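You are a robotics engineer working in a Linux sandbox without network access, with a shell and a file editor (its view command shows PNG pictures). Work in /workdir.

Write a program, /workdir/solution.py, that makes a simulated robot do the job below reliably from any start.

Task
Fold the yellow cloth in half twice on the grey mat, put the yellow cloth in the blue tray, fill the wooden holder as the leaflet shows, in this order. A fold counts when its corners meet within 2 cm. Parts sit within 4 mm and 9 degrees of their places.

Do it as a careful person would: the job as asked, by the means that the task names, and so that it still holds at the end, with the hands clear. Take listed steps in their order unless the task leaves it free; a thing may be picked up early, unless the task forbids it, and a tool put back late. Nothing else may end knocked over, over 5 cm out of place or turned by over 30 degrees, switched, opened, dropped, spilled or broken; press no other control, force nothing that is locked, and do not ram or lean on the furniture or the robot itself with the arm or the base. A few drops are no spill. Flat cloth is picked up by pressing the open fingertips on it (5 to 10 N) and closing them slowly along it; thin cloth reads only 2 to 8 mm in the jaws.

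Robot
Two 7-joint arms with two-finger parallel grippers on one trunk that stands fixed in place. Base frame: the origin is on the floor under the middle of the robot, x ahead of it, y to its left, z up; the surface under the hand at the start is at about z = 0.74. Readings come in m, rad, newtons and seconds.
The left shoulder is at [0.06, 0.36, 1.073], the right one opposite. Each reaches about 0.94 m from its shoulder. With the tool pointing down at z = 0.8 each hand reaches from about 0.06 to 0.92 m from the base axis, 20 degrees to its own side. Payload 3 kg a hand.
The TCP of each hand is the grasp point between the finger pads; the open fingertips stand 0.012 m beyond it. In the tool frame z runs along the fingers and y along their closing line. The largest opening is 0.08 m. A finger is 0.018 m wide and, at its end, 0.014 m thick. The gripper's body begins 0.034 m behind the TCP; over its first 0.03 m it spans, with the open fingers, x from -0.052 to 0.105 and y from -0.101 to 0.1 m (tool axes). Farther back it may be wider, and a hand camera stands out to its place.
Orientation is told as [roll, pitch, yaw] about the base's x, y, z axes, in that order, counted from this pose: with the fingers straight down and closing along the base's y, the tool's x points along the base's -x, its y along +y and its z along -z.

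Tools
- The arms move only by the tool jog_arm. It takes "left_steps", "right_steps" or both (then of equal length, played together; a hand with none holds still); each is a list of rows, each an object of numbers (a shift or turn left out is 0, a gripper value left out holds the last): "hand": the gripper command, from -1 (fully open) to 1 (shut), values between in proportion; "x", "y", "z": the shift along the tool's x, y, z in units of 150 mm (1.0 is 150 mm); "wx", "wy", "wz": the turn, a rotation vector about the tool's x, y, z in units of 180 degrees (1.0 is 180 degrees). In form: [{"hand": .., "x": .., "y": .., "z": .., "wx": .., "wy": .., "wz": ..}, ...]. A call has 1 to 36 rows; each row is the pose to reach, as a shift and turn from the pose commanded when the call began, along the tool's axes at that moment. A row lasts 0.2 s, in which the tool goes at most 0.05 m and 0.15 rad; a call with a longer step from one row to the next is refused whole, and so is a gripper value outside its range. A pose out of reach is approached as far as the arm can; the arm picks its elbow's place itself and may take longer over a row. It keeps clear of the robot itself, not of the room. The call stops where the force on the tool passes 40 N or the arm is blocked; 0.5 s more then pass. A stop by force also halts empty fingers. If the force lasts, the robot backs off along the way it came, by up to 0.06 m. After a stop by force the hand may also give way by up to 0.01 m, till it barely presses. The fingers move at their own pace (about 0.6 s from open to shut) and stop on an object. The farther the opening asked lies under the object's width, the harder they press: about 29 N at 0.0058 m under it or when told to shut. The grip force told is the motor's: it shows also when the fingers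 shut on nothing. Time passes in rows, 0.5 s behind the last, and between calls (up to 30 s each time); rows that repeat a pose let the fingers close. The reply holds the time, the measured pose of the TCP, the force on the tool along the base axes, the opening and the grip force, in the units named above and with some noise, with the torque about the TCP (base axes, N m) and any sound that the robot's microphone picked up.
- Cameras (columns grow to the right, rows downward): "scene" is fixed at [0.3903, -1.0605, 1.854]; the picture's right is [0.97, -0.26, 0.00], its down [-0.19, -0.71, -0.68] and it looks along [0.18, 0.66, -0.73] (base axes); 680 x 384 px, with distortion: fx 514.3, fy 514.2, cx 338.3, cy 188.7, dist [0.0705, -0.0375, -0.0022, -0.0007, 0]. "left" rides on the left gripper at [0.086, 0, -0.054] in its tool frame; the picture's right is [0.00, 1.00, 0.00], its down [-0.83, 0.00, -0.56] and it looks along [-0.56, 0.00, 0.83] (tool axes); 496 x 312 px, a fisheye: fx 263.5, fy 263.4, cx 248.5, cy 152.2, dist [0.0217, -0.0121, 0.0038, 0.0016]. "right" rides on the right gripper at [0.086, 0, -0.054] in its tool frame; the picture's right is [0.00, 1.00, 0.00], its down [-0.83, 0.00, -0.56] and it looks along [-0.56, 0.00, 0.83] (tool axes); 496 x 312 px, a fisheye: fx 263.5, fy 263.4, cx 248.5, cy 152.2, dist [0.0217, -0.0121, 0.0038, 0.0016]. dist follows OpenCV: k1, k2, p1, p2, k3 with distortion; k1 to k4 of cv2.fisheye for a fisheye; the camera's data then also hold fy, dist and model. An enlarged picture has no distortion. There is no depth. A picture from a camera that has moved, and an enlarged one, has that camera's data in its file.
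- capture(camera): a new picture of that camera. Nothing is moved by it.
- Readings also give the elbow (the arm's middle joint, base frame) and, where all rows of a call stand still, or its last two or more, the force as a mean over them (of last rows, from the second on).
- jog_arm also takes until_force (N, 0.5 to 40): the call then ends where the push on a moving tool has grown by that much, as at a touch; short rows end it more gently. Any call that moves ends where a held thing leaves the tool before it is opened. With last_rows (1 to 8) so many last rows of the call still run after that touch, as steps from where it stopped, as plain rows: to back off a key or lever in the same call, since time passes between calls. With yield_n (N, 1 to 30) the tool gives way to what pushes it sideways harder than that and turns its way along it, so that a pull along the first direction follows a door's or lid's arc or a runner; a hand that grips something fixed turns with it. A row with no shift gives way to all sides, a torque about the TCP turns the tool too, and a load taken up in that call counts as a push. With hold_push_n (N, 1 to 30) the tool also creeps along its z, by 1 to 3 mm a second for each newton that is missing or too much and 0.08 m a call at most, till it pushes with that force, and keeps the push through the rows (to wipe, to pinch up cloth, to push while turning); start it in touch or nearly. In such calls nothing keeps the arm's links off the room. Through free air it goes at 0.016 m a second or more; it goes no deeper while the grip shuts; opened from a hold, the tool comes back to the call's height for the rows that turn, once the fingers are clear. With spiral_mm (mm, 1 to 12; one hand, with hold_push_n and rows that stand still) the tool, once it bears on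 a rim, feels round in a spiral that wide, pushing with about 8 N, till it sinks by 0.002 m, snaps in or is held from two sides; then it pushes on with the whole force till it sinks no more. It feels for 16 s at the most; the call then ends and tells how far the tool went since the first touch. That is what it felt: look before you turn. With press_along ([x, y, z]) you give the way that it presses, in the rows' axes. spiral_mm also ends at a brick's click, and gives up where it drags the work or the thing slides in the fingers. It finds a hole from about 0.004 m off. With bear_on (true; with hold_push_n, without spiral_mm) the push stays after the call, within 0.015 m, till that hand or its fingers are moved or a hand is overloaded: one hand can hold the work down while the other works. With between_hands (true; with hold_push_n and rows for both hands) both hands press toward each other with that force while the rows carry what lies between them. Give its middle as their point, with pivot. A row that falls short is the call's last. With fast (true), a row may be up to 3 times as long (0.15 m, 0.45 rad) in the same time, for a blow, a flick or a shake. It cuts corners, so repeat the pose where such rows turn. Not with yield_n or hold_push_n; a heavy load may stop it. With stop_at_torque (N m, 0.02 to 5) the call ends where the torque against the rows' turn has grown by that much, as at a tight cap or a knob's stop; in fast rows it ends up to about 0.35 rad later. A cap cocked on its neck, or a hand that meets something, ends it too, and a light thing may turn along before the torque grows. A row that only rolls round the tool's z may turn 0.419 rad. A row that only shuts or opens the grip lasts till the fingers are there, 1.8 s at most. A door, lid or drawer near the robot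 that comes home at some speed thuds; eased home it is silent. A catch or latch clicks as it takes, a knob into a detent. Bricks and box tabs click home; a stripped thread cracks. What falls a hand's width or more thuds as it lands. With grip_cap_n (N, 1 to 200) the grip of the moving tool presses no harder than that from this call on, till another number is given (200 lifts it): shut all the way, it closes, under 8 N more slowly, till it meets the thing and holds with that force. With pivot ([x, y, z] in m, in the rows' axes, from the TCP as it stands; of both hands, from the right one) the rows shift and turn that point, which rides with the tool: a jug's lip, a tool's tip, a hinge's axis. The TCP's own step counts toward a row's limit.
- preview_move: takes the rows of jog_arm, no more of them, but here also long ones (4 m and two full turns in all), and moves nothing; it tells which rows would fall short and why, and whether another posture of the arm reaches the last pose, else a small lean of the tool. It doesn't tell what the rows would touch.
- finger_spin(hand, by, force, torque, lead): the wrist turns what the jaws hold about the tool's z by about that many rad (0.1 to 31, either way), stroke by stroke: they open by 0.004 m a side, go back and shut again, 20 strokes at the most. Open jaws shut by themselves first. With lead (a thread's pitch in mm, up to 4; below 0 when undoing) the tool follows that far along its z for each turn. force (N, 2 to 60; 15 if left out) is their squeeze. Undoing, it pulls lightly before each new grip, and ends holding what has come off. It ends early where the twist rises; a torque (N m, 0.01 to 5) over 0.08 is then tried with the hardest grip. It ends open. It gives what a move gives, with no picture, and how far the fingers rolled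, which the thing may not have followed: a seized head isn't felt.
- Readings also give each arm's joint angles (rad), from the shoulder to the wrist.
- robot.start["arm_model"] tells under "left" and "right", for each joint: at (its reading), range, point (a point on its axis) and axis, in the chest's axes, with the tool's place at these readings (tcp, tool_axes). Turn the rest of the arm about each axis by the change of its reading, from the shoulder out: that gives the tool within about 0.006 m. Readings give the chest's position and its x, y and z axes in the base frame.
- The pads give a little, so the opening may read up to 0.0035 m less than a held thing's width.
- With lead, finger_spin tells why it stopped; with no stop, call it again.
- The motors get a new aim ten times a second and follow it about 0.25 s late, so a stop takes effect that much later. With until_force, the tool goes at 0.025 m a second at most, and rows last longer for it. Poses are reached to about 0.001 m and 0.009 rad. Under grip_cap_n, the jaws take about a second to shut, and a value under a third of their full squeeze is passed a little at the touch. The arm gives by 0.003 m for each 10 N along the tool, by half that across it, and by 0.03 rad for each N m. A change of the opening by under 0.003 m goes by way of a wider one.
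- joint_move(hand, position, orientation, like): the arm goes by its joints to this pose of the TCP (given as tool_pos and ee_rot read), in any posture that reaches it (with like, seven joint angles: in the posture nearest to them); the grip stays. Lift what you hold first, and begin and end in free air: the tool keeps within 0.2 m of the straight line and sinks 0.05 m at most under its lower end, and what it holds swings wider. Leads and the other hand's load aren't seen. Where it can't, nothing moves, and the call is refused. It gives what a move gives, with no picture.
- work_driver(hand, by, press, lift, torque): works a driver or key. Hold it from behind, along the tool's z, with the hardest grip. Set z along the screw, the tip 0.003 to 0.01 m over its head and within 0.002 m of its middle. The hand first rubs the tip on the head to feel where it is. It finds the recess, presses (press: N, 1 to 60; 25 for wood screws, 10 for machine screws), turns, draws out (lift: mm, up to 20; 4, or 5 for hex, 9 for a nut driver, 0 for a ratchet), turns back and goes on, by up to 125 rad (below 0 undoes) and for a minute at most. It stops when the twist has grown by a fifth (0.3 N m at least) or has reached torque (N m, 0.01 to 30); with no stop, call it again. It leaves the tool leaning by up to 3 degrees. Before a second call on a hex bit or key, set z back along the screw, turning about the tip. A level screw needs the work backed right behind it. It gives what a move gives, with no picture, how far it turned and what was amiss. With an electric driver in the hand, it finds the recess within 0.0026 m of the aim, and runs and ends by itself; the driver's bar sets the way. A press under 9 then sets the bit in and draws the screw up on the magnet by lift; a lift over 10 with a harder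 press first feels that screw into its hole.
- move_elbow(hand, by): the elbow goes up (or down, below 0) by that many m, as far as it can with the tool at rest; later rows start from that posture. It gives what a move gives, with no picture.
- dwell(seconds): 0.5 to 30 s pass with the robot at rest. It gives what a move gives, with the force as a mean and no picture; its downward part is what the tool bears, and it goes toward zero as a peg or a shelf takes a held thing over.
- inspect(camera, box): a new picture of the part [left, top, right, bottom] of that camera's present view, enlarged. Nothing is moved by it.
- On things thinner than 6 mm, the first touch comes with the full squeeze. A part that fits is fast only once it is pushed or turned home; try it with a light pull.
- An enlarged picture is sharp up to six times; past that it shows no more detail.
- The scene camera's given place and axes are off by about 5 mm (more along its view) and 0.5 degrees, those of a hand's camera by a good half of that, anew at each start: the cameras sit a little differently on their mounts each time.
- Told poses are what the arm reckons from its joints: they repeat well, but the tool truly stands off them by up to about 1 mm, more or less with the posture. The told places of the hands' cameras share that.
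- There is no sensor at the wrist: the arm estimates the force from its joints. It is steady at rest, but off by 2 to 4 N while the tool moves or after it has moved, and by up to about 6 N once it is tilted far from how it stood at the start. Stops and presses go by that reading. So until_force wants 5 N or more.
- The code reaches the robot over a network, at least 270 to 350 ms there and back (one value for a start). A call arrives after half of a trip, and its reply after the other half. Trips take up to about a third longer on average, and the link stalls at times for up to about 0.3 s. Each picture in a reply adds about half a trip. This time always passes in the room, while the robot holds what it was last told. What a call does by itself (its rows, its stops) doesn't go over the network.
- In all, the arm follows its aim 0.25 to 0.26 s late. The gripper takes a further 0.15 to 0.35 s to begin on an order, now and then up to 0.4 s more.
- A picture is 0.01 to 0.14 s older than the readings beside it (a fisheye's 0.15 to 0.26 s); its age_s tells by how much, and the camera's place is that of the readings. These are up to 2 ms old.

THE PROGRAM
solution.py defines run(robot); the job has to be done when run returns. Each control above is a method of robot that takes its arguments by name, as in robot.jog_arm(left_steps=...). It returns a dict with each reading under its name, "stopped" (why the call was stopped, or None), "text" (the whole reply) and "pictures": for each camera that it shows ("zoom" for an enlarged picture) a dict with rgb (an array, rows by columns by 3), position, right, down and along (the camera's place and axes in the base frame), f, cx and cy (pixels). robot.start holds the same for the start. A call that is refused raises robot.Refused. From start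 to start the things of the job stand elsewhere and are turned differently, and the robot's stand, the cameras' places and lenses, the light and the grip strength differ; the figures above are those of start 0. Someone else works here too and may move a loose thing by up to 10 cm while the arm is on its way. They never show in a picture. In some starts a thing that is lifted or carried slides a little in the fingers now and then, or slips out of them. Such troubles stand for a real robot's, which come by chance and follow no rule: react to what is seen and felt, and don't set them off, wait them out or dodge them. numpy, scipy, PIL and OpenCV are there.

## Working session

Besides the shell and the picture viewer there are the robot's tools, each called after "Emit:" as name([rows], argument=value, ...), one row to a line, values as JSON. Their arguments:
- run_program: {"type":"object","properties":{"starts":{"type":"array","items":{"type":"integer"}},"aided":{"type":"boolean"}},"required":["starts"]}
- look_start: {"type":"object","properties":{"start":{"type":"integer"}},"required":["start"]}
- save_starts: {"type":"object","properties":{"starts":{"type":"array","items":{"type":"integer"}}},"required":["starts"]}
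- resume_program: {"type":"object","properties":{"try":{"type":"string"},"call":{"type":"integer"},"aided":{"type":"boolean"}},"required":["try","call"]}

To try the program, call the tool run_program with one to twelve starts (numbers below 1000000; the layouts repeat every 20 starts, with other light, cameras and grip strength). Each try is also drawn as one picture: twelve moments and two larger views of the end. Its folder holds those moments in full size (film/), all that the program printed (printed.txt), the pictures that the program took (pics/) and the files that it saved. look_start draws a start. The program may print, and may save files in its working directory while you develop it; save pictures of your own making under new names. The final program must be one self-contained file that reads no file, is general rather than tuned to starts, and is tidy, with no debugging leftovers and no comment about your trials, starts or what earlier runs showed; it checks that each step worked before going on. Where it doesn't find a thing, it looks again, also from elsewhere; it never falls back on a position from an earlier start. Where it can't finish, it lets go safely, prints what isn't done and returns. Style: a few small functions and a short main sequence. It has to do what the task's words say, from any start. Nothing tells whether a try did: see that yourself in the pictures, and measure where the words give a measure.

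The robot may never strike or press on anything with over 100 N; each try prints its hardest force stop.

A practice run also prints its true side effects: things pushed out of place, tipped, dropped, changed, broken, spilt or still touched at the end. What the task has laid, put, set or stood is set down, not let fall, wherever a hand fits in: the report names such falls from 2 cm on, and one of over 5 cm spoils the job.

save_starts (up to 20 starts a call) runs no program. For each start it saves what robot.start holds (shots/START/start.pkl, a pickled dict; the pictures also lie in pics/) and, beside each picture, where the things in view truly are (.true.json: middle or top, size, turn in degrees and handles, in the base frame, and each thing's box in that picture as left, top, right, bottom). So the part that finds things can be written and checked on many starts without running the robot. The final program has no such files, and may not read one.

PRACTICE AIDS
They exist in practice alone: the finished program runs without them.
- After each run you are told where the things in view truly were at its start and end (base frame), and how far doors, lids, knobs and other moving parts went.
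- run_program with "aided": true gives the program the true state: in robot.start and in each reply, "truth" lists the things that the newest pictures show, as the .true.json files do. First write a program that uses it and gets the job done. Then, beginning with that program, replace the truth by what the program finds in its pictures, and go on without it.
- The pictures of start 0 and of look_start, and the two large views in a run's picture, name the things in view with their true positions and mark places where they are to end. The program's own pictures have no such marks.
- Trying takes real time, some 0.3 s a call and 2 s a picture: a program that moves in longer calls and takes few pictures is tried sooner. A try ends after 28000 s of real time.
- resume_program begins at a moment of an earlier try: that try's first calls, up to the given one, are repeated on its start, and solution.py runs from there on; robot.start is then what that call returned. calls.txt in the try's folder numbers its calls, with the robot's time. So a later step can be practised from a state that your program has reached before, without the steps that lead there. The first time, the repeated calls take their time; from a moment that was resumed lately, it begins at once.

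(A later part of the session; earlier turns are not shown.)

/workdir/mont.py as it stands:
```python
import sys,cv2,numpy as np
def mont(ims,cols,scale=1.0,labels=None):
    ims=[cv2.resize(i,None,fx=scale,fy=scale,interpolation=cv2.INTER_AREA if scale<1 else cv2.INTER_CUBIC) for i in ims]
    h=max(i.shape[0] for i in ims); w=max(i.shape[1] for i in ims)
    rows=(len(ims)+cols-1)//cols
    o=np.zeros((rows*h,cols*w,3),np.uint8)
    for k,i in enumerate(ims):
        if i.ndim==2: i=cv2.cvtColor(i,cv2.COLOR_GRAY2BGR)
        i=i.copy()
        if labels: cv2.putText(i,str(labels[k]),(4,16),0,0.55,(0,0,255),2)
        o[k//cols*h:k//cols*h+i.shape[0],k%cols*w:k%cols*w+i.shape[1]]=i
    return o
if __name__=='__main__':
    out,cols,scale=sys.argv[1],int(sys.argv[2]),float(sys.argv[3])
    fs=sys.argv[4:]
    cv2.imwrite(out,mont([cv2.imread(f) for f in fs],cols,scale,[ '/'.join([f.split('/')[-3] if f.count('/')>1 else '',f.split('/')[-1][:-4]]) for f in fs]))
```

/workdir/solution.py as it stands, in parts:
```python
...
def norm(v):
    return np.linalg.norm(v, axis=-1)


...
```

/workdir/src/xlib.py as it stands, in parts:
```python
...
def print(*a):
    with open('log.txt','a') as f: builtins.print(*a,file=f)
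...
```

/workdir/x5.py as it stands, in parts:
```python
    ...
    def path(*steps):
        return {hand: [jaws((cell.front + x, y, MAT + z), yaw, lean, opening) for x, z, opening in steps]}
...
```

Emit:
run_program(starts=[5013,5023,5024,5025,5026,5027,5028,5029,5030,5031,5032,5033])

```text
start 5013: the program ran to its end; ended at 631 s after 319 calls; force stops 0; side effects: none; picture: runs/065_start5013/film.png
truly, at the start (base frame, m): yellow cloth middle [0.697, 0.046, 0.755], its own corners [[0.72, 0.073, 0.741], [0.754, 0.01, 0.741], [0.593, -0.029, 0.741], [0.623, 0.179, 0.741]], 35% lying open; grey mat top [0.88, 0.045, 0.74], turned -90.0 degrees; cloth tray top [0.738, 0.366, 0.744], turned -68.0 degrees; finger cot jar middle [0.614, -0.264, 0.769], turned 45.0 degrees; cleaner bottle middle [0.683, -0.125, 0.79], turned 150.0 degrees; oil bottle middle [0.623, -0.447, 0.787], turned 80.0 degrees; dusting brush middle [0.69, -0.34, 0.787], turned -122.0 degrees; deburring stone middle [0.694, -0.272, 0.777], turned -91.0 degrees; wooden holder middle [0.805, -0.285, 0.754], turned -90.0 degrees; blue tray middle [0.738, 0.366, 0.754], turned -68.0 degrees
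truly, at the end (base frame, m): yellow cloth middle [0.742, 0.374, 0.748], its own corners [[0.703, 0.281, 0.753], [0.706, 0.283, 0.745], [0.7, 0.284, 0.747], [0.701, 0.281, 0.751]], 26% lying open; grey mat top [0.88, 0.045, 0.74], turned -90.0 degrees; cloth tray top [0.738, 0.366, 0.744], turned -68.0 degrees; finger cot jar middle [0.804, -0.233, 0.775], turned -89.0 degrees; cleaner bottle middle [0.826, -0.297, 0.796], turned -90.0 degrees; oil bottle middle [0.828, -0.352, 0.793], turned -90.0 degrees; dusting brush middle [0.778, -0.352, 0.793], turned -122.0 degrees; deburring stone middle [0.775, -0.298, 0.783], turned 89.0 degrees

start 5023: the program ran to its end; ended at 760 s after 376 calls; force stops 0; side effects: none; picture: runs/065_start5023/film.png
truly, at the start (base frame, m): yellow cloth middle [0.722, 0.027, 0.757], its own corners [[0.718, 0.045, 0.741], [0.781, 0.016, 0.741], [0.678, -0.082, 0.741], [0.595, 0.093, 0.742]], 31% lying open; grey mat top [0.88, 0.045, 0.74], turned -90.0 degrees; cloth tray top [0.845, 0.363, 0.744], turned -110.0 degrees; finger cot jar middle [0.654, -0.267, 0.769], turned 81.0 degrees; cleaner bottle middle [0.592, -0.069, 0.79], turned -98.0 degrees; oil bottle middle [0.709, -0.173, 0.787], turned 44.0 degrees; dusting brush middle [0.686, -0.36, 0.787], turned -86.0 degrees; deburring stone middle [0.594, -0.198, 0.777], turned -65.0 degrees; wooden holder middle [0.805, -0.285, 0.754], turned -90.0 degrees; blue tray middle [0.845, 0.363, 0.754], turned -110.0 degrees
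truly, at the end (base frame, m): yellow cloth middle [0.844, 0.369, 0.748], its own corners [[0.758, 0.324, 0.751], [0.762, 0.318, 0.745], [0.756, 0.324, 0.746], [0.754, 0.327, 0.75]], 26% lying open; grey mat top [0.88, 0.045, 0.74], turned -90.0 degrees; cloth tray top [0.845, 0.363, 0.744], turned -110.0 degrees; finger cot jar middle [0.805, -0.232, 0.775], turned -90.0 degrees; cleaner bottle middle [0.828, -0.299, 0.796], turned -91.0 degrees; oil bottle middle [0.83, -0.352, 0.793], turned -91.0 degrees; dusting brush middle [0.779, -0.353, 0.793], turned -85.0 degrees; deburring stone middle [0.776, -0.297, 0.783], turned -90.0 degrees
Trying again: the deburring stone slipped
Trying again: the deburring stone slipped

start 5024: the program ran to its end; ended at 700 s after 331 calls; force stops 0; side effects: none; picture: runs/065_start5024/film.png
truly, at the start (base frame, m): yellow cloth middle [0.791, 0.09, 0.76], its own corners [[0.798, 0.121, 0.743], [0.859, 0.069, 0.741], [0.714, 0.002, 0.741], [0.701, 0.204, 0.741]], 32% lying open; grey mat top [0.93, 0.095, 0.74], turned -90.0 degrees; cloth tray top [0.787, 0.4, 0.744], turned -93.0 degrees; finger cot jar middle [0.867, -0.399, 0.769], turned -125.0 degrees; cleaner bottle middle [0.632, -0.199, 0.79], turned -25.0 degrees; oil bottle middle [0.695, -0.168, 0.787], turned 44.0 degrees; dusting brush middle [0.741, -0.327, 0.787], turned -81.0 degrees; deburring stone middle [0.787, -0.079, 0.777], turned -64.0 degrees
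truly, at the end (base frame, m): yellow cloth middle [0.789, 0.404, 0.748], its own corners [[0.717, 0.333, 0.751], [0.723, 0.334, 0.745], [0.716, 0.338, 0.748], [0.716, 0.333, 0.75]], 27% lying open; grey mat top [0.93, 0.095, 0.74], turned -90.0 degrees; cloth tray top [0.787, 0.4, 0.744], turned -93.0 degrees; finger cot jar middle [0.853, -0.184, 0.775], turned -91.0 degrees; cleaner bottle middle [0.875, -0.249, 0.796], turned -89.0 degrees; oil bottle middle [0.877, -0.301, 0.793], turned -89.0 degrees; dusting brush middle [0.827, -0.303, 0.793], turned -81.0 degrees; deburring stone middle [0.823, -0.248, 0.783], turned 89.0 degrees

start 5025: the program ran to its end; ended at 666 s after 320 calls; force stops 0; side effects: none; picture: runs/065_start5025/film.png
truly, at the start (base frame, m): yellow cloth middle [0.725, 0.081, 0.757], its own corners [[0.713, 0.114, 0.745], [0.777, 0.083, 0.741], [0.685, -0.024, 0.741], [0.592, 0.135, 0.742]], 30% lying open; grey mat top [0.83, 0.045, 0.74], turned -90.0 degrees; cloth tray top [0.794, 0.265, 0.744], turned -90.0 degrees; finger cot jar middle [0.604, -0.414, 0.769], turned -152.0 degrees; cleaner bottle middle [0.625, -0.064, 0.79], turned 98.0 degrees; oil bottle middle [0.596, -0.239, 0.787], turned 154.0 degrees; dusting brush middle [0.55, -0.321, 0.787], turned -109.0 degrees; deburring stone middle [0.652, -0.243, 0.777], turned -70.0 degrees; wooden holder middle [0.755, -0.285, 0.754], turned -90.0 degrees; blue tray middle [0.794, 0.265, 0.754], turned -90.0 degrees
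truly, at the end (base frame, m): yellow cloth middle [0.8, 0.271, 0.748], its own corners [[0.735, 0.193, 0.754], [0.738, 0.196, 0.745], [0.73, 0.203, 0.75], [0.733, 0.194, 0.75]], 26% lying open; grey mat top [0.83, 0.045, 0.74], turned -90.0 degrees; cloth tray top [0.794, 0.265, 0.744], turned -90.0 degrees; finger cot jar middle [0.755, -0.233, 0.775], turned -91.0 degrees; cleaner bottle middle [0.777, -0.297, 0.796], turned -92.0 degrees; oil bottle middle [0.78, -0.352, 0.793], turned -90.0 degrees; dusting brush middle [0.729, -0.352, 0.793], turned -108.0 degrees; deburring stone middle [0.724, -0.298, 0.783], turned -91.0 degrees

start 5026: the program ran to its end; ended at 788 s after 369 calls; force stops 0; side effects: none; picture: runs/065_start5026/film.png
truly, at the start (base frame, m): yellow cloth middle [0.64, 0.079, 0.758], its own corners [[0.64, 0.116, 0.741], [0.697, 0.065, 0.741], [0.604, -0.036, 0.741], [0.52, 0.16, 0.741]], 31% lying open; grey mat top [0.78, 0.045, 0.74], turned -90.0 degrees; cloth tray top [0.605, 0.341, 0.744], turned -59.0 degrees; finger cot jar middle [0.555, -0.152, 0.769], turned 34.0 degrees; cleaner bottle middle [0.673, -0.114, 0.79], turned -2.0 degrees; oil bottle middle [0.476, -0.438, 0.787], turned 72.0 degrees; dusting brush middle [0.515, -0.22, 0.787], turned -96.0 degrees; deburring stone middle [0.593, -0.254, 0.777], turned -91.0 degrees; blue tray middle [0.605, 0.341, 0.754], turned -59.0 degrees; wooden holder middle [0.705, -0.285, 0.754], turned -90.0 degrees
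truly, at the end (base frame, m): yellow cloth middle [0.61, 0.344, 0.749], its own corners [[0.586, 0.251, 0.755], [0.581, 0.252, 0.745], [0.579, 0.253, 0.75], [0.583, 0.251, 0.753]], 25% lying open; grey mat top [0.78, 0.045, 0.74], turned -90.0 degrees; cloth tray top [0.605, 0.341, 0.744], turned -59.0 degrees; finger cot jar middle [0.706, -0.235, 0.775], turned -87.0 degrees; cleaner bottle middle [0.727, -0.297, 0.796], turned -85.0 degrees; oil bottle middle [0.729, -0.353, 0.793], turned -88.0 degrees; dusting brush middle [0.679, -0.353, 0.793], turned -153.0 degrees; deburring stone middle [0.675, -0.299, 0.783], turned -89.0 degrees; blue tray middle [0.605, 0.341, 0.754], turned -59.0 degrees
Trying again: the oil bottle slipped
Trying again: the oil bottle slipped

start 5027: the program ran to its end; ended at 696 s after 336 calls; force stops 0; side effects: none; picture: runs/065_start5027/film.png
truly, at the start (base frame, m): yellow cloth middle [0.714, 0.106, 0.758], its own corners [[0.72, 0.129, 0.743], [0.766, 0.077, 0.741], [0.625, 0.044, 0.741], [0.611, 0.206, 0.742]], 29% lying open; grey mat top [0.88, 0.045, 0.74], turned -90.0 degrees; cloth tray top [0.828, 0.415, 0.744], turned -122.0 degrees; finger cot jar middle [0.589, -0.444, 0.769], turned 74.0 degrees; cleaner bottle middle [0.813, -0.14, 0.79], turned 68.0 degrees; oil bottle middle [0.731, -0.444, 0.787], turned 56.0 degrees; dusting brush middle [0.674, -0.264, 0.787], turned -123.0 degrees; deburring stone middle [0.719, -0.153, 0.777], turned -35.0 degrees; wooden holder middle [0.805, -0.285, 0.754], turned -90.0 degrees
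truly, at the end (base frame, m): yellow cloth middle [0.834, 0.419, 0.748], its own corners [[0.862, 0.322, 0.752], [0.86, 0.328, 0.745], [0.852, 0.324, 0.746], [0.857, 0.321, 0.751]], 27% lying open; grey mat top [0.88, 0.045, 0.74], turned -90.0 degrees; cloth tray top [0.828, 0.415, 0.744], turned -122.0 degrees; cleaner bottle middle [0.826, -0.298, 0.796], turned -89.0 degrees; oil bottle middle [0.829, -0.351, 0.793], turned -91.0 degrees; dusting brush middle [0.778, -0.351, 0.793], turned -123.0 degrees; deburring stone middle [0.775, -0.297, 0.783], turned 90.0 degrees

start 5028: the program ran to its end; ended at 632 s after 328 calls; force stops 0; side effects: none; picture: runs/065_start5028/film.png
truly, at the start (base frame, m): yellow cloth middle [0.729, 0.059, 0.759], its own corners [[0.727, 0.076, 0.741], [0.78, 0.031, 0.741], [0.643, -0.009, 0.741], [0.636, 0.174, 0.742]], 32% lying open; grey mat top [0.88, -0.005, 0.74], turned -90.0 degrees; cloth tray top [0.856, 0.309, 0.744], turned -110.0 degrees; finger cot jar middle [0.745, -0.555, 0.769], turned 74.0 degrees; cleaner bottle middle [0.795, -0.193, 0.79], turned -109.0 degrees; oil bottle middle [0.703, -0.25, 0.787], turned -80.0 degrees; dusting brush middle [0.63, -0.351, 0.787], turned -70.0 degrees; deburring stone middle [0.635, -0.225, 0.777], turned -59.0 degrees; wooden holder middle [0.805, -0.335, 0.754], turned -90.0 degrees
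truly, at the end (base frame, m): yellow cloth middle [0.861, 0.308, 0.748], its own corners [[0.77, 0.268, 0.755], [0.775, 0.267, 0.745], [0.77, 0.275, 0.749], [0.77, 0.269, 0.752]], 27% lying open; grey mat top [0.88, -0.005, 0.74], turned -90.0 degrees; cloth tray top [0.856, 0.309, 0.744], turned -110.0 degrees; finger cot jar middle [0.805, -0.283, 0.775], turned -90.0 degrees; cleaner bottle middle [0.826, -0.348, 0.796], turned -91.0 degrees; oil bottle middle [0.829, -0.402, 0.793], turned -91.0 degrees; dusting brush middle [0.778, -0.401, 0.793], turned -69.0 degrees; deburring stone middle [0.775, -0.348, 0.783], turned -90.0 degrees

start 5029: the program ran to its end; ended at 684 s after 337 calls; force stops 0; side effects: none; picture: runs/065_start5029/film.png
truly, at the start (base frame, m): yellow cloth middle [0.693, -0.011, 0.757], its own corners [[0.691, 0.01, 0.741], [0.748, -0.035, 0.741], [0.619, -0.102, 0.741], [0.586, 0.083, 0.741]], 30% lying open; grey mat top [0.88, -0.005, 0.74], turned -90.0 degrees; cloth tray top [0.846, 0.258, 0.744], turned -127.0 degrees; finger cot jar middle [0.668, -0.165, 0.769], turned 146.0 degrees; cleaner bottle middle [0.66, -0.432, 0.79], turned 107.0 degrees; oil bottle middle [0.577, -0.155, 0.787], turned -97.0 degrees; dusting brush middle [0.647, -0.345, 0.787], turned -59.0 degrees; deburring stone middle [0.67, -0.302, 0.777], turned -38.0 degrees; blue tray middle [0.846, 0.258, 0.754], turned -127.0 degrees
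truly, at the end (base frame, m): yellow cloth middle [0.862, 0.261, 0.748], its own corners [[0.871, 0.162, 0.751], [0.872, 0.166, 0.745], [0.863, 0.163, 0.746], [0.868, 0.161, 0.749]], 27% lying open; grey mat top [0.88, -0.005, 0.74], turned -90.0 degrees; cloth tray top [0.846, 0.258, 0.744], turned -127.0 degrees; finger cot jar middle [0.805, -0.282, 0.775], turned -90.0 degrees; cleaner bottle middle [0.827, -0.347, 0.796], turned -91.0 degrees; oil bottle middle [0.828, -0.401, 0.793], turned -90.0 degrees; dusting brush middle [0.778, -0.402, 0.793], turned -59.0 degrees; deburring stone middle [0.775, -0.348, 0.783], turned 90.0 degrees

start 5030: the program ran to its end; ended at 659 s after 339 calls; force stops 1, the hardest at 40 N; side effects: none; picture: runs/065_start5030/film.png
truly, at the start (base frame, m): yellow cloth middle [0.545, 0.014, 0.757], its own corners [[0.543, 0.035, 0.741], [0.598, 0.002, 0.741], [0.456, -0.066, 0.741], [0.435, 0.106, 0.741]], 31% lying open; grey mat top [0.73, 0.045, 0.74], turned -90.0 degrees; cloth tray top [0.653, 0.371, 0.744], turned -89.0 degrees; finger cot jar middle [0.489, -0.409, 0.769], turned -170.0 degrees; cleaner bottle middle [0.465, -0.264, 0.79], turned -43.0 degrees; oil bottle middle [0.421, -0.466, 0.787], turned 9.0 degrees; dusting brush middle [0.538, -0.341, 0.787], turned -114.0 degrees; deburring stone middle [0.567, -0.164, 0.777], turned -81.0 degrees; wooden holder middle [0.655, -0.285, 0.754], turned -90.0 degrees
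truly, at the end (base frame, m): yellow cloth middle [0.66, 0.379, 0.748], its own corners [[0.593, 0.304, 0.752], [0.598, 0.308, 0.745], [0.591, 0.314, 0.749], [0.59, 0.305, 0.75]], 27% lying open; grey mat top [0.73, 0.045, 0.74], turned -90.0 degrees; cloth tray top [0.653, 0.371, 0.744], turned -89.0 degrees; finger cot jar middle [0.656, -0.234, 0.775], turned -92.0 degrees; cleaner bottle middle [0.677, -0.297, 0.796], turned -93.0 degrees; oil bottle middle [0.678, -0.351, 0.793], turned -96.0 degrees; dusting brush middle [0.629, -0.352, 0.793], turned -145.0 degrees; deburring stone middle [0.626, -0.297, 0.783], turned 90.0 degrees; blue tray middle [0.653, 0.371, 0.754], turned -89.0 degrees; wooden holder middle [0.655, -0.285, 0.754], turned -90.0 degrees
Trying again: the deburring stone slipped

start 5031: the program ran to its end; ended at 634 s after 310 calls; force stops 0; side effects: none; picture: runs/065_start5031/film.png
truly, at the start (base frame, m): yellow cloth middle [0.706, 0.113, 0.756], its own corners [[0.694, 0.14, 0.742], [0.77, 0.111, 0.741], [0.669, -0.006, 0.741], [0.577, 0.174, 0.742]], 33% lying open; grey mat top [0.83, 0.045, 0.74], turned -90.0 degrees; cloth tray top [0.708, 0.39, 0.744], turned -66.0 degrees; finger cot jar middle [0.576, -0.437, 0.769], turned -43.0 degrees; cleaner bottle middle [0.676, -0.075, 0.79], turned -157.0 degrees; oil bottle middle [0.582, -0.301, 0.787], turned -56.0 degrees; dusting brush middle [0.665, -0.337, 0.787], turned -80.0 degrees; deburring stone middle [0.578, -0.233, 0.777], turned -74.0 degrees; wooden holder middle [0.755, -0.285, 0.754], turned -90.0 degrees; blue tray middle [0.708, 0.39, 0.754], turned -66.0 degrees
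truly, at the end (base frame, m): yellow cloth middle [0.711, 0.396, 0.749], its own corners [[0.682, 0.304, 0.752], [0.682, 0.304, 0.745], [0.673, 0.303, 0.747], [0.678, 0.304, 0.749]], 27% lying open; grey mat top [0.83, 0.045, 0.74], turned -90.0 degrees; cloth tray top [0.708, 0.39, 0.744], turned -66.0 degrees; finger cot jar middle [0.754, -0.233, 0.775], turned -90.0 degrees; cleaner bottle middle [0.777, -0.298, 0.796], turned -91.0 degrees; oil bottle middle [0.78, -0.352, 0.793], turned -91.0 degrees; dusting brush middle [0.729, -0.352, 0.793], turned -79.0 degrees; deburring stone middle [0.725, -0.298, 0.783], turned -90.0 degrees; blue tray middle [0.708, 0.39, 0.754], turned -66.0 degrees

start 5032: the program ran to its end; ended at 704 s after 336 calls; force stops 0; side effects: none; picture: runs/065_start5032/film.png
truly, at the start (base frame, m): yellow cloth middle [0.711, 0.052, 0.759], its own corners [[0.722, 0.07, 0.743], [0.762, 0.009, 0.741], [0.62, -0.003, 0.741], [0.635, 0.169, 0.742]], 27% lying open; grey mat top [0.83, -0.005, 0.74], turned -90.0 degrees; cloth tray top [0.773, 0.286, 0.744], turned -117.0 degrees; finger cot jar middle [0.751, -0.512, 0.769], turned -23.0 degrees; cleaner bottle middle [0.692, -0.118, 0.79], turned -15.0 degrees; oil bottle middle [0.53, -0.117, 0.787], turned -54.0 degrees; dusting brush middle [0.63, -0.419, 0.787], turned -73.0 degrees; deburring stone middle [0.709, -0.173, 0.777], turned -43.0 degrees; wooden holder middle [0.755, -0.335, 0.754], turned -90.0 degrees
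truly, at the end (base frame, m): yellow cloth middle [0.775, 0.289, 0.749], its own corners [[0.682, 0.252, 0.752], [0.687, 0.252, 0.745], [0.681, 0.263, 0.748], [0.682, 0.252, 0.747]], 27% lying open; grey mat top [0.83, -0.005, 0.74], turned -90.0 degrees; cloth tray top [0.773, 0.286, 0.744], turned -117.0 degrees; finger cot jar middle [0.753, -0.283, 0.775], turned -89.0 degrees; cleaner bottle middle [0.776, -0.347, 0.796], turned -89.0 degrees; oil bottle middle [0.778, -0.402, 0.793], turned -92.0 degrees; dusting brush middle [0.728, -0.402, 0.793], turned -72.0 degrees; deburring stone middle [0.725, -0.348, 0.783], turned -90.0 degrees

start 5033: the program ran to its end; ended at 652 s after 330 calls; force stops 0; side effects: none; picture: runs/065_start5033/film.png
truly, at the start (base frame, m): yellow cloth middle [0.697, 0.046, 0.755], its own corners [[0.72, 0.073, 0.741], [0.754, 0.01, 0.741], [0.593, -0.029, 0.741], [0.623, 0.179, 0.741]], 35% lying open; grey mat top [0.88, 0.045, 0.74], turned -90.0 degrees; cloth tray top [0.738, 0.367, 0.744], turned -68.0 degrees; finger cot jar middle [0.614, -0.264, 0.769], turned 45.0 degrees; cleaner bottle middle [0.683, -0.125, 0.79], turned 150.0 degrees; oil bottle middle [0.623, -0.446, 0.787], turned 80.0 degrees; dusting brush middle [0.69, -0.34, 0.787], turned -122.0 degrees; deburring stone middle [0.694, -0.272, 0.777], turned -91.0 degrees; blue tray middle [0.738, 0.367, 0.754], turned -68.0 degrees; wooden holder middle [0.805, -0.285, 0.754], turned -90.0 degrees
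truly, at the end (base frame, m): yellow cloth middle [0.742, 0.37, 0.748], its own corners [[0.706, 0.281, 0.754], [0.7, 0.28, 0.745], [0.7, 0.278, 0.747], [0.694, 0.29, 0.756]], 27% lying open; grey mat top [0.88, 0.045, 0.74], turned -90.0 degrees; cloth tray top [0.738, 0.367, 0.744], turned -68.0 degrees; finger cot jar middle [0.805, -0.233, 0.775], turned -90.0 degrees; cleaner bottle middle [0.826, -0.298, 0.796], turned -90.0 degrees; oil bottle middle [0.828, -0.35, 0.793], turned -90.0 degrees; dusting brush middle [0.778, -0.351, 0.793], turned -121.0 degrees; deburring stone middle [0.775, -0.297, 0.783], turned -89.0 degrees
```

```bash
cd /workdir; python3 - <<'E'
import glob,cv2,numpy as np
from mont import mont
C={5013:[[0.703,0.281,0.753],[0.706,0.283,0.745],[0.7,0.284,0.747],[0.701,0.281,0.751]],
5023:[[0.758,0.324,0.751],[0.762,0.318,0.745],[0.756,0.324,0.746],[0.754,0.327,0.75]],
5024:[[0.717,0.333,0.751],[0.723,0.334,0.745],[0.716,0.338,0.748],[0.716,0.333,0.75]],
5025:[[0.735,0.193,0.754],[0.738,0.196,0.745],[0.73,0.203,0.75],[0.733,0.194,0.75]],
5026:[[0.586,0.251,0.755],[0.581,0.252,0.745],[0.579,0.253,0.75],[0.583,0.251,0.753]],
5027:[[0.862,0.322,0.752],[0.86,0.328,0.745],[0.852,0.324,0.746],[0.857,0.321,0.751]],
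5028:[[0.77,0.268,0.755],[0.775,0.267,0.745],[0.77,0.275,0.749],[0.77,0.269,0.752]],
5029:[[0.871,0.162,0.751],[0.872,0.166,0.745],[0.863,0.163,0.746],[0.868,0.161,0.749]],
5030:[[0.593,0.304,0.752],[0.598,0.308,0.745],[0.591,0.314,0.749],[0.59,0.305,0.75]],
5031:[[0.682,0.304,0.752],[0.682,0.304,0.745],[0.673,0.303,0.747],[0.678,0.304,0.749]],
5032:[[0.682,0.252,0.752],[0.687,0.252,0.745],[0.681,0.263,0.748],[0.682,0.252,0.747]],
5033:[[0.706,0.281,0.754],[0.7,0.28,0.745],[0.7,0.278,0.747],[0.694,0.29,0.756]]}
print({s:round(float(np.linalg.norm(np.array(c)[:,None]-c,axis=-1).max()*1e3)) for s,c in C.items()})
I=[];L=[]
for s in C:
    for h in ('left','right'):
        I.append(cv2.imread(sorted(glob.glob(f'runs/065_start{s}/pics/*_{h}.png'))[-1])[20:260,98:398]); L.append(str(s))
cv2.imwrite('v/b.png',mont(I,6,.9,L))
for s in (5023,5026,5030): print(s,[f.split('/')[-1][:3] for f in sorted(glob.glob(f'runs/065_start{s}/pics/*_right.png'))][-30:])
E
cmp solution.py final_065.py && echo same
```

```text
{5013: 9, 5023: 13, 5024: 9, 5025: 12, 5026: 11, 5027: 12, 5028: 11, 5029: 10, 5030: 11, 5031: 10, 5032: 13, 5033: 16}
5023 ['278', '280', '286', '295', '297', '299', '301', '308', '316', '318', '320', '324', '331', '340', '342', '344', '353', '355', '358', '369', '372', '380', '386', '389', '395', '405', '408', '410', '416', '424']
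5026 ['284', '286', '288', '290', '300', '302', '304', '314', '316', '318', '324', '333', '335', '337', '344', '355', '357', '359', '361', '363', '369', '379', '381', '383', '390', '398', '400', '402', '408', '417']
5030 ['240', '246', '255', '257', '259', '261', '268', '276', '278', '280', '283', '289', '295', '297', '304', '313', '315', '317', '329', '331', '333', '341', '348', '350', '356', '366', '368', '370', '376', '385']
same
```

View /workdir/v/b.png

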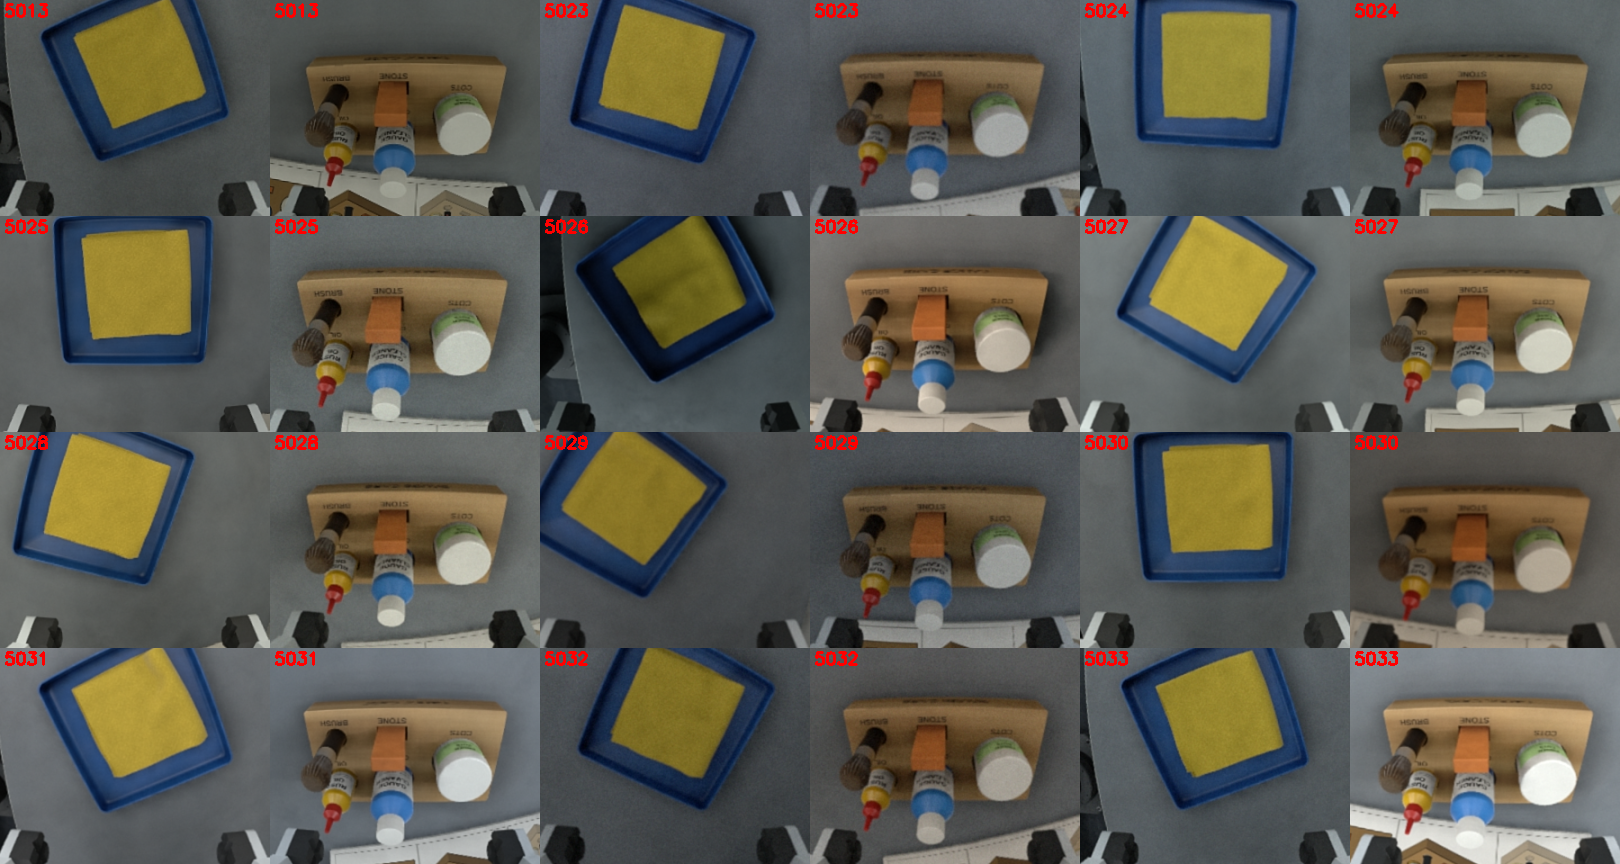

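```bash
cd /workdir && python3 - <<'E'
import glob,cv2,os
from mont import mont
I=[];L=[]
for s,a,b in ((5023,340,405),(5030,276,366),(5026,240,333)):
    for f in sorted(glob.glob(f'runs/065_start{s}/pics/*_right.png')):
        n=int(os.path.basename(f)[:3])
        if a<=n<=b: I.append(cv2.imread(f)[:290,48:448]); L.append(f'{s} {n}')
cv2.imwrite('v/a.png',mont(I,9,.46,L))
E
grep -c "" solution.py; grep -n "import\|print(" solution.py
```

```text
1541
7:from contextlib import suppress
9:import cv2
10:import numpy as np
11:from scipy.spatial import cKDTree
12:from scipy.spatial.transform import Rotation
1524:            print("Trying again:", trouble)
1538:        print("Not done:", trouble)
```

View /workdir/v/a.png

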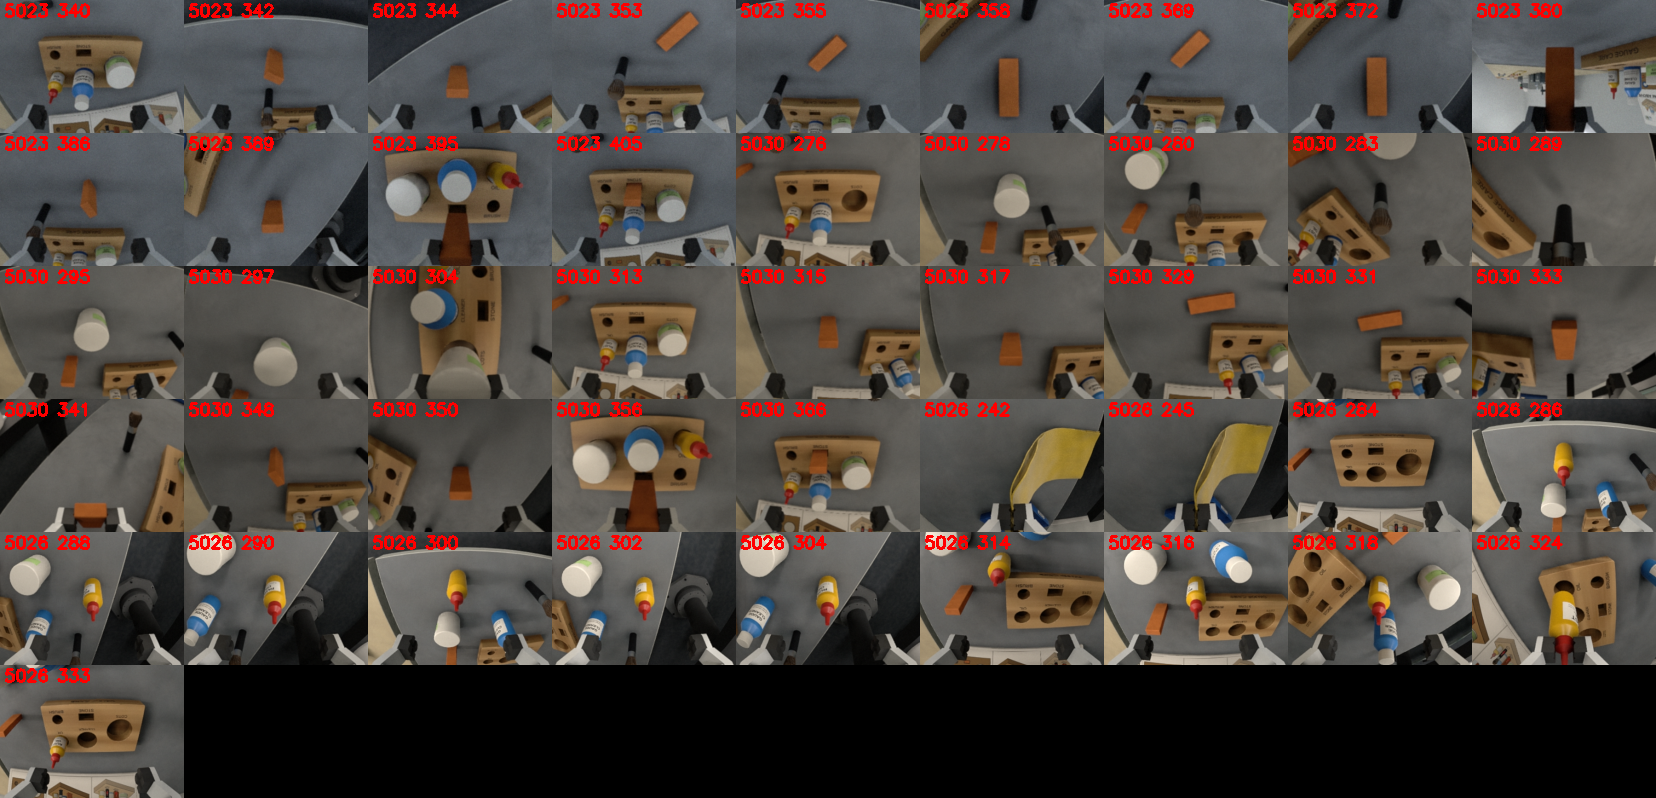

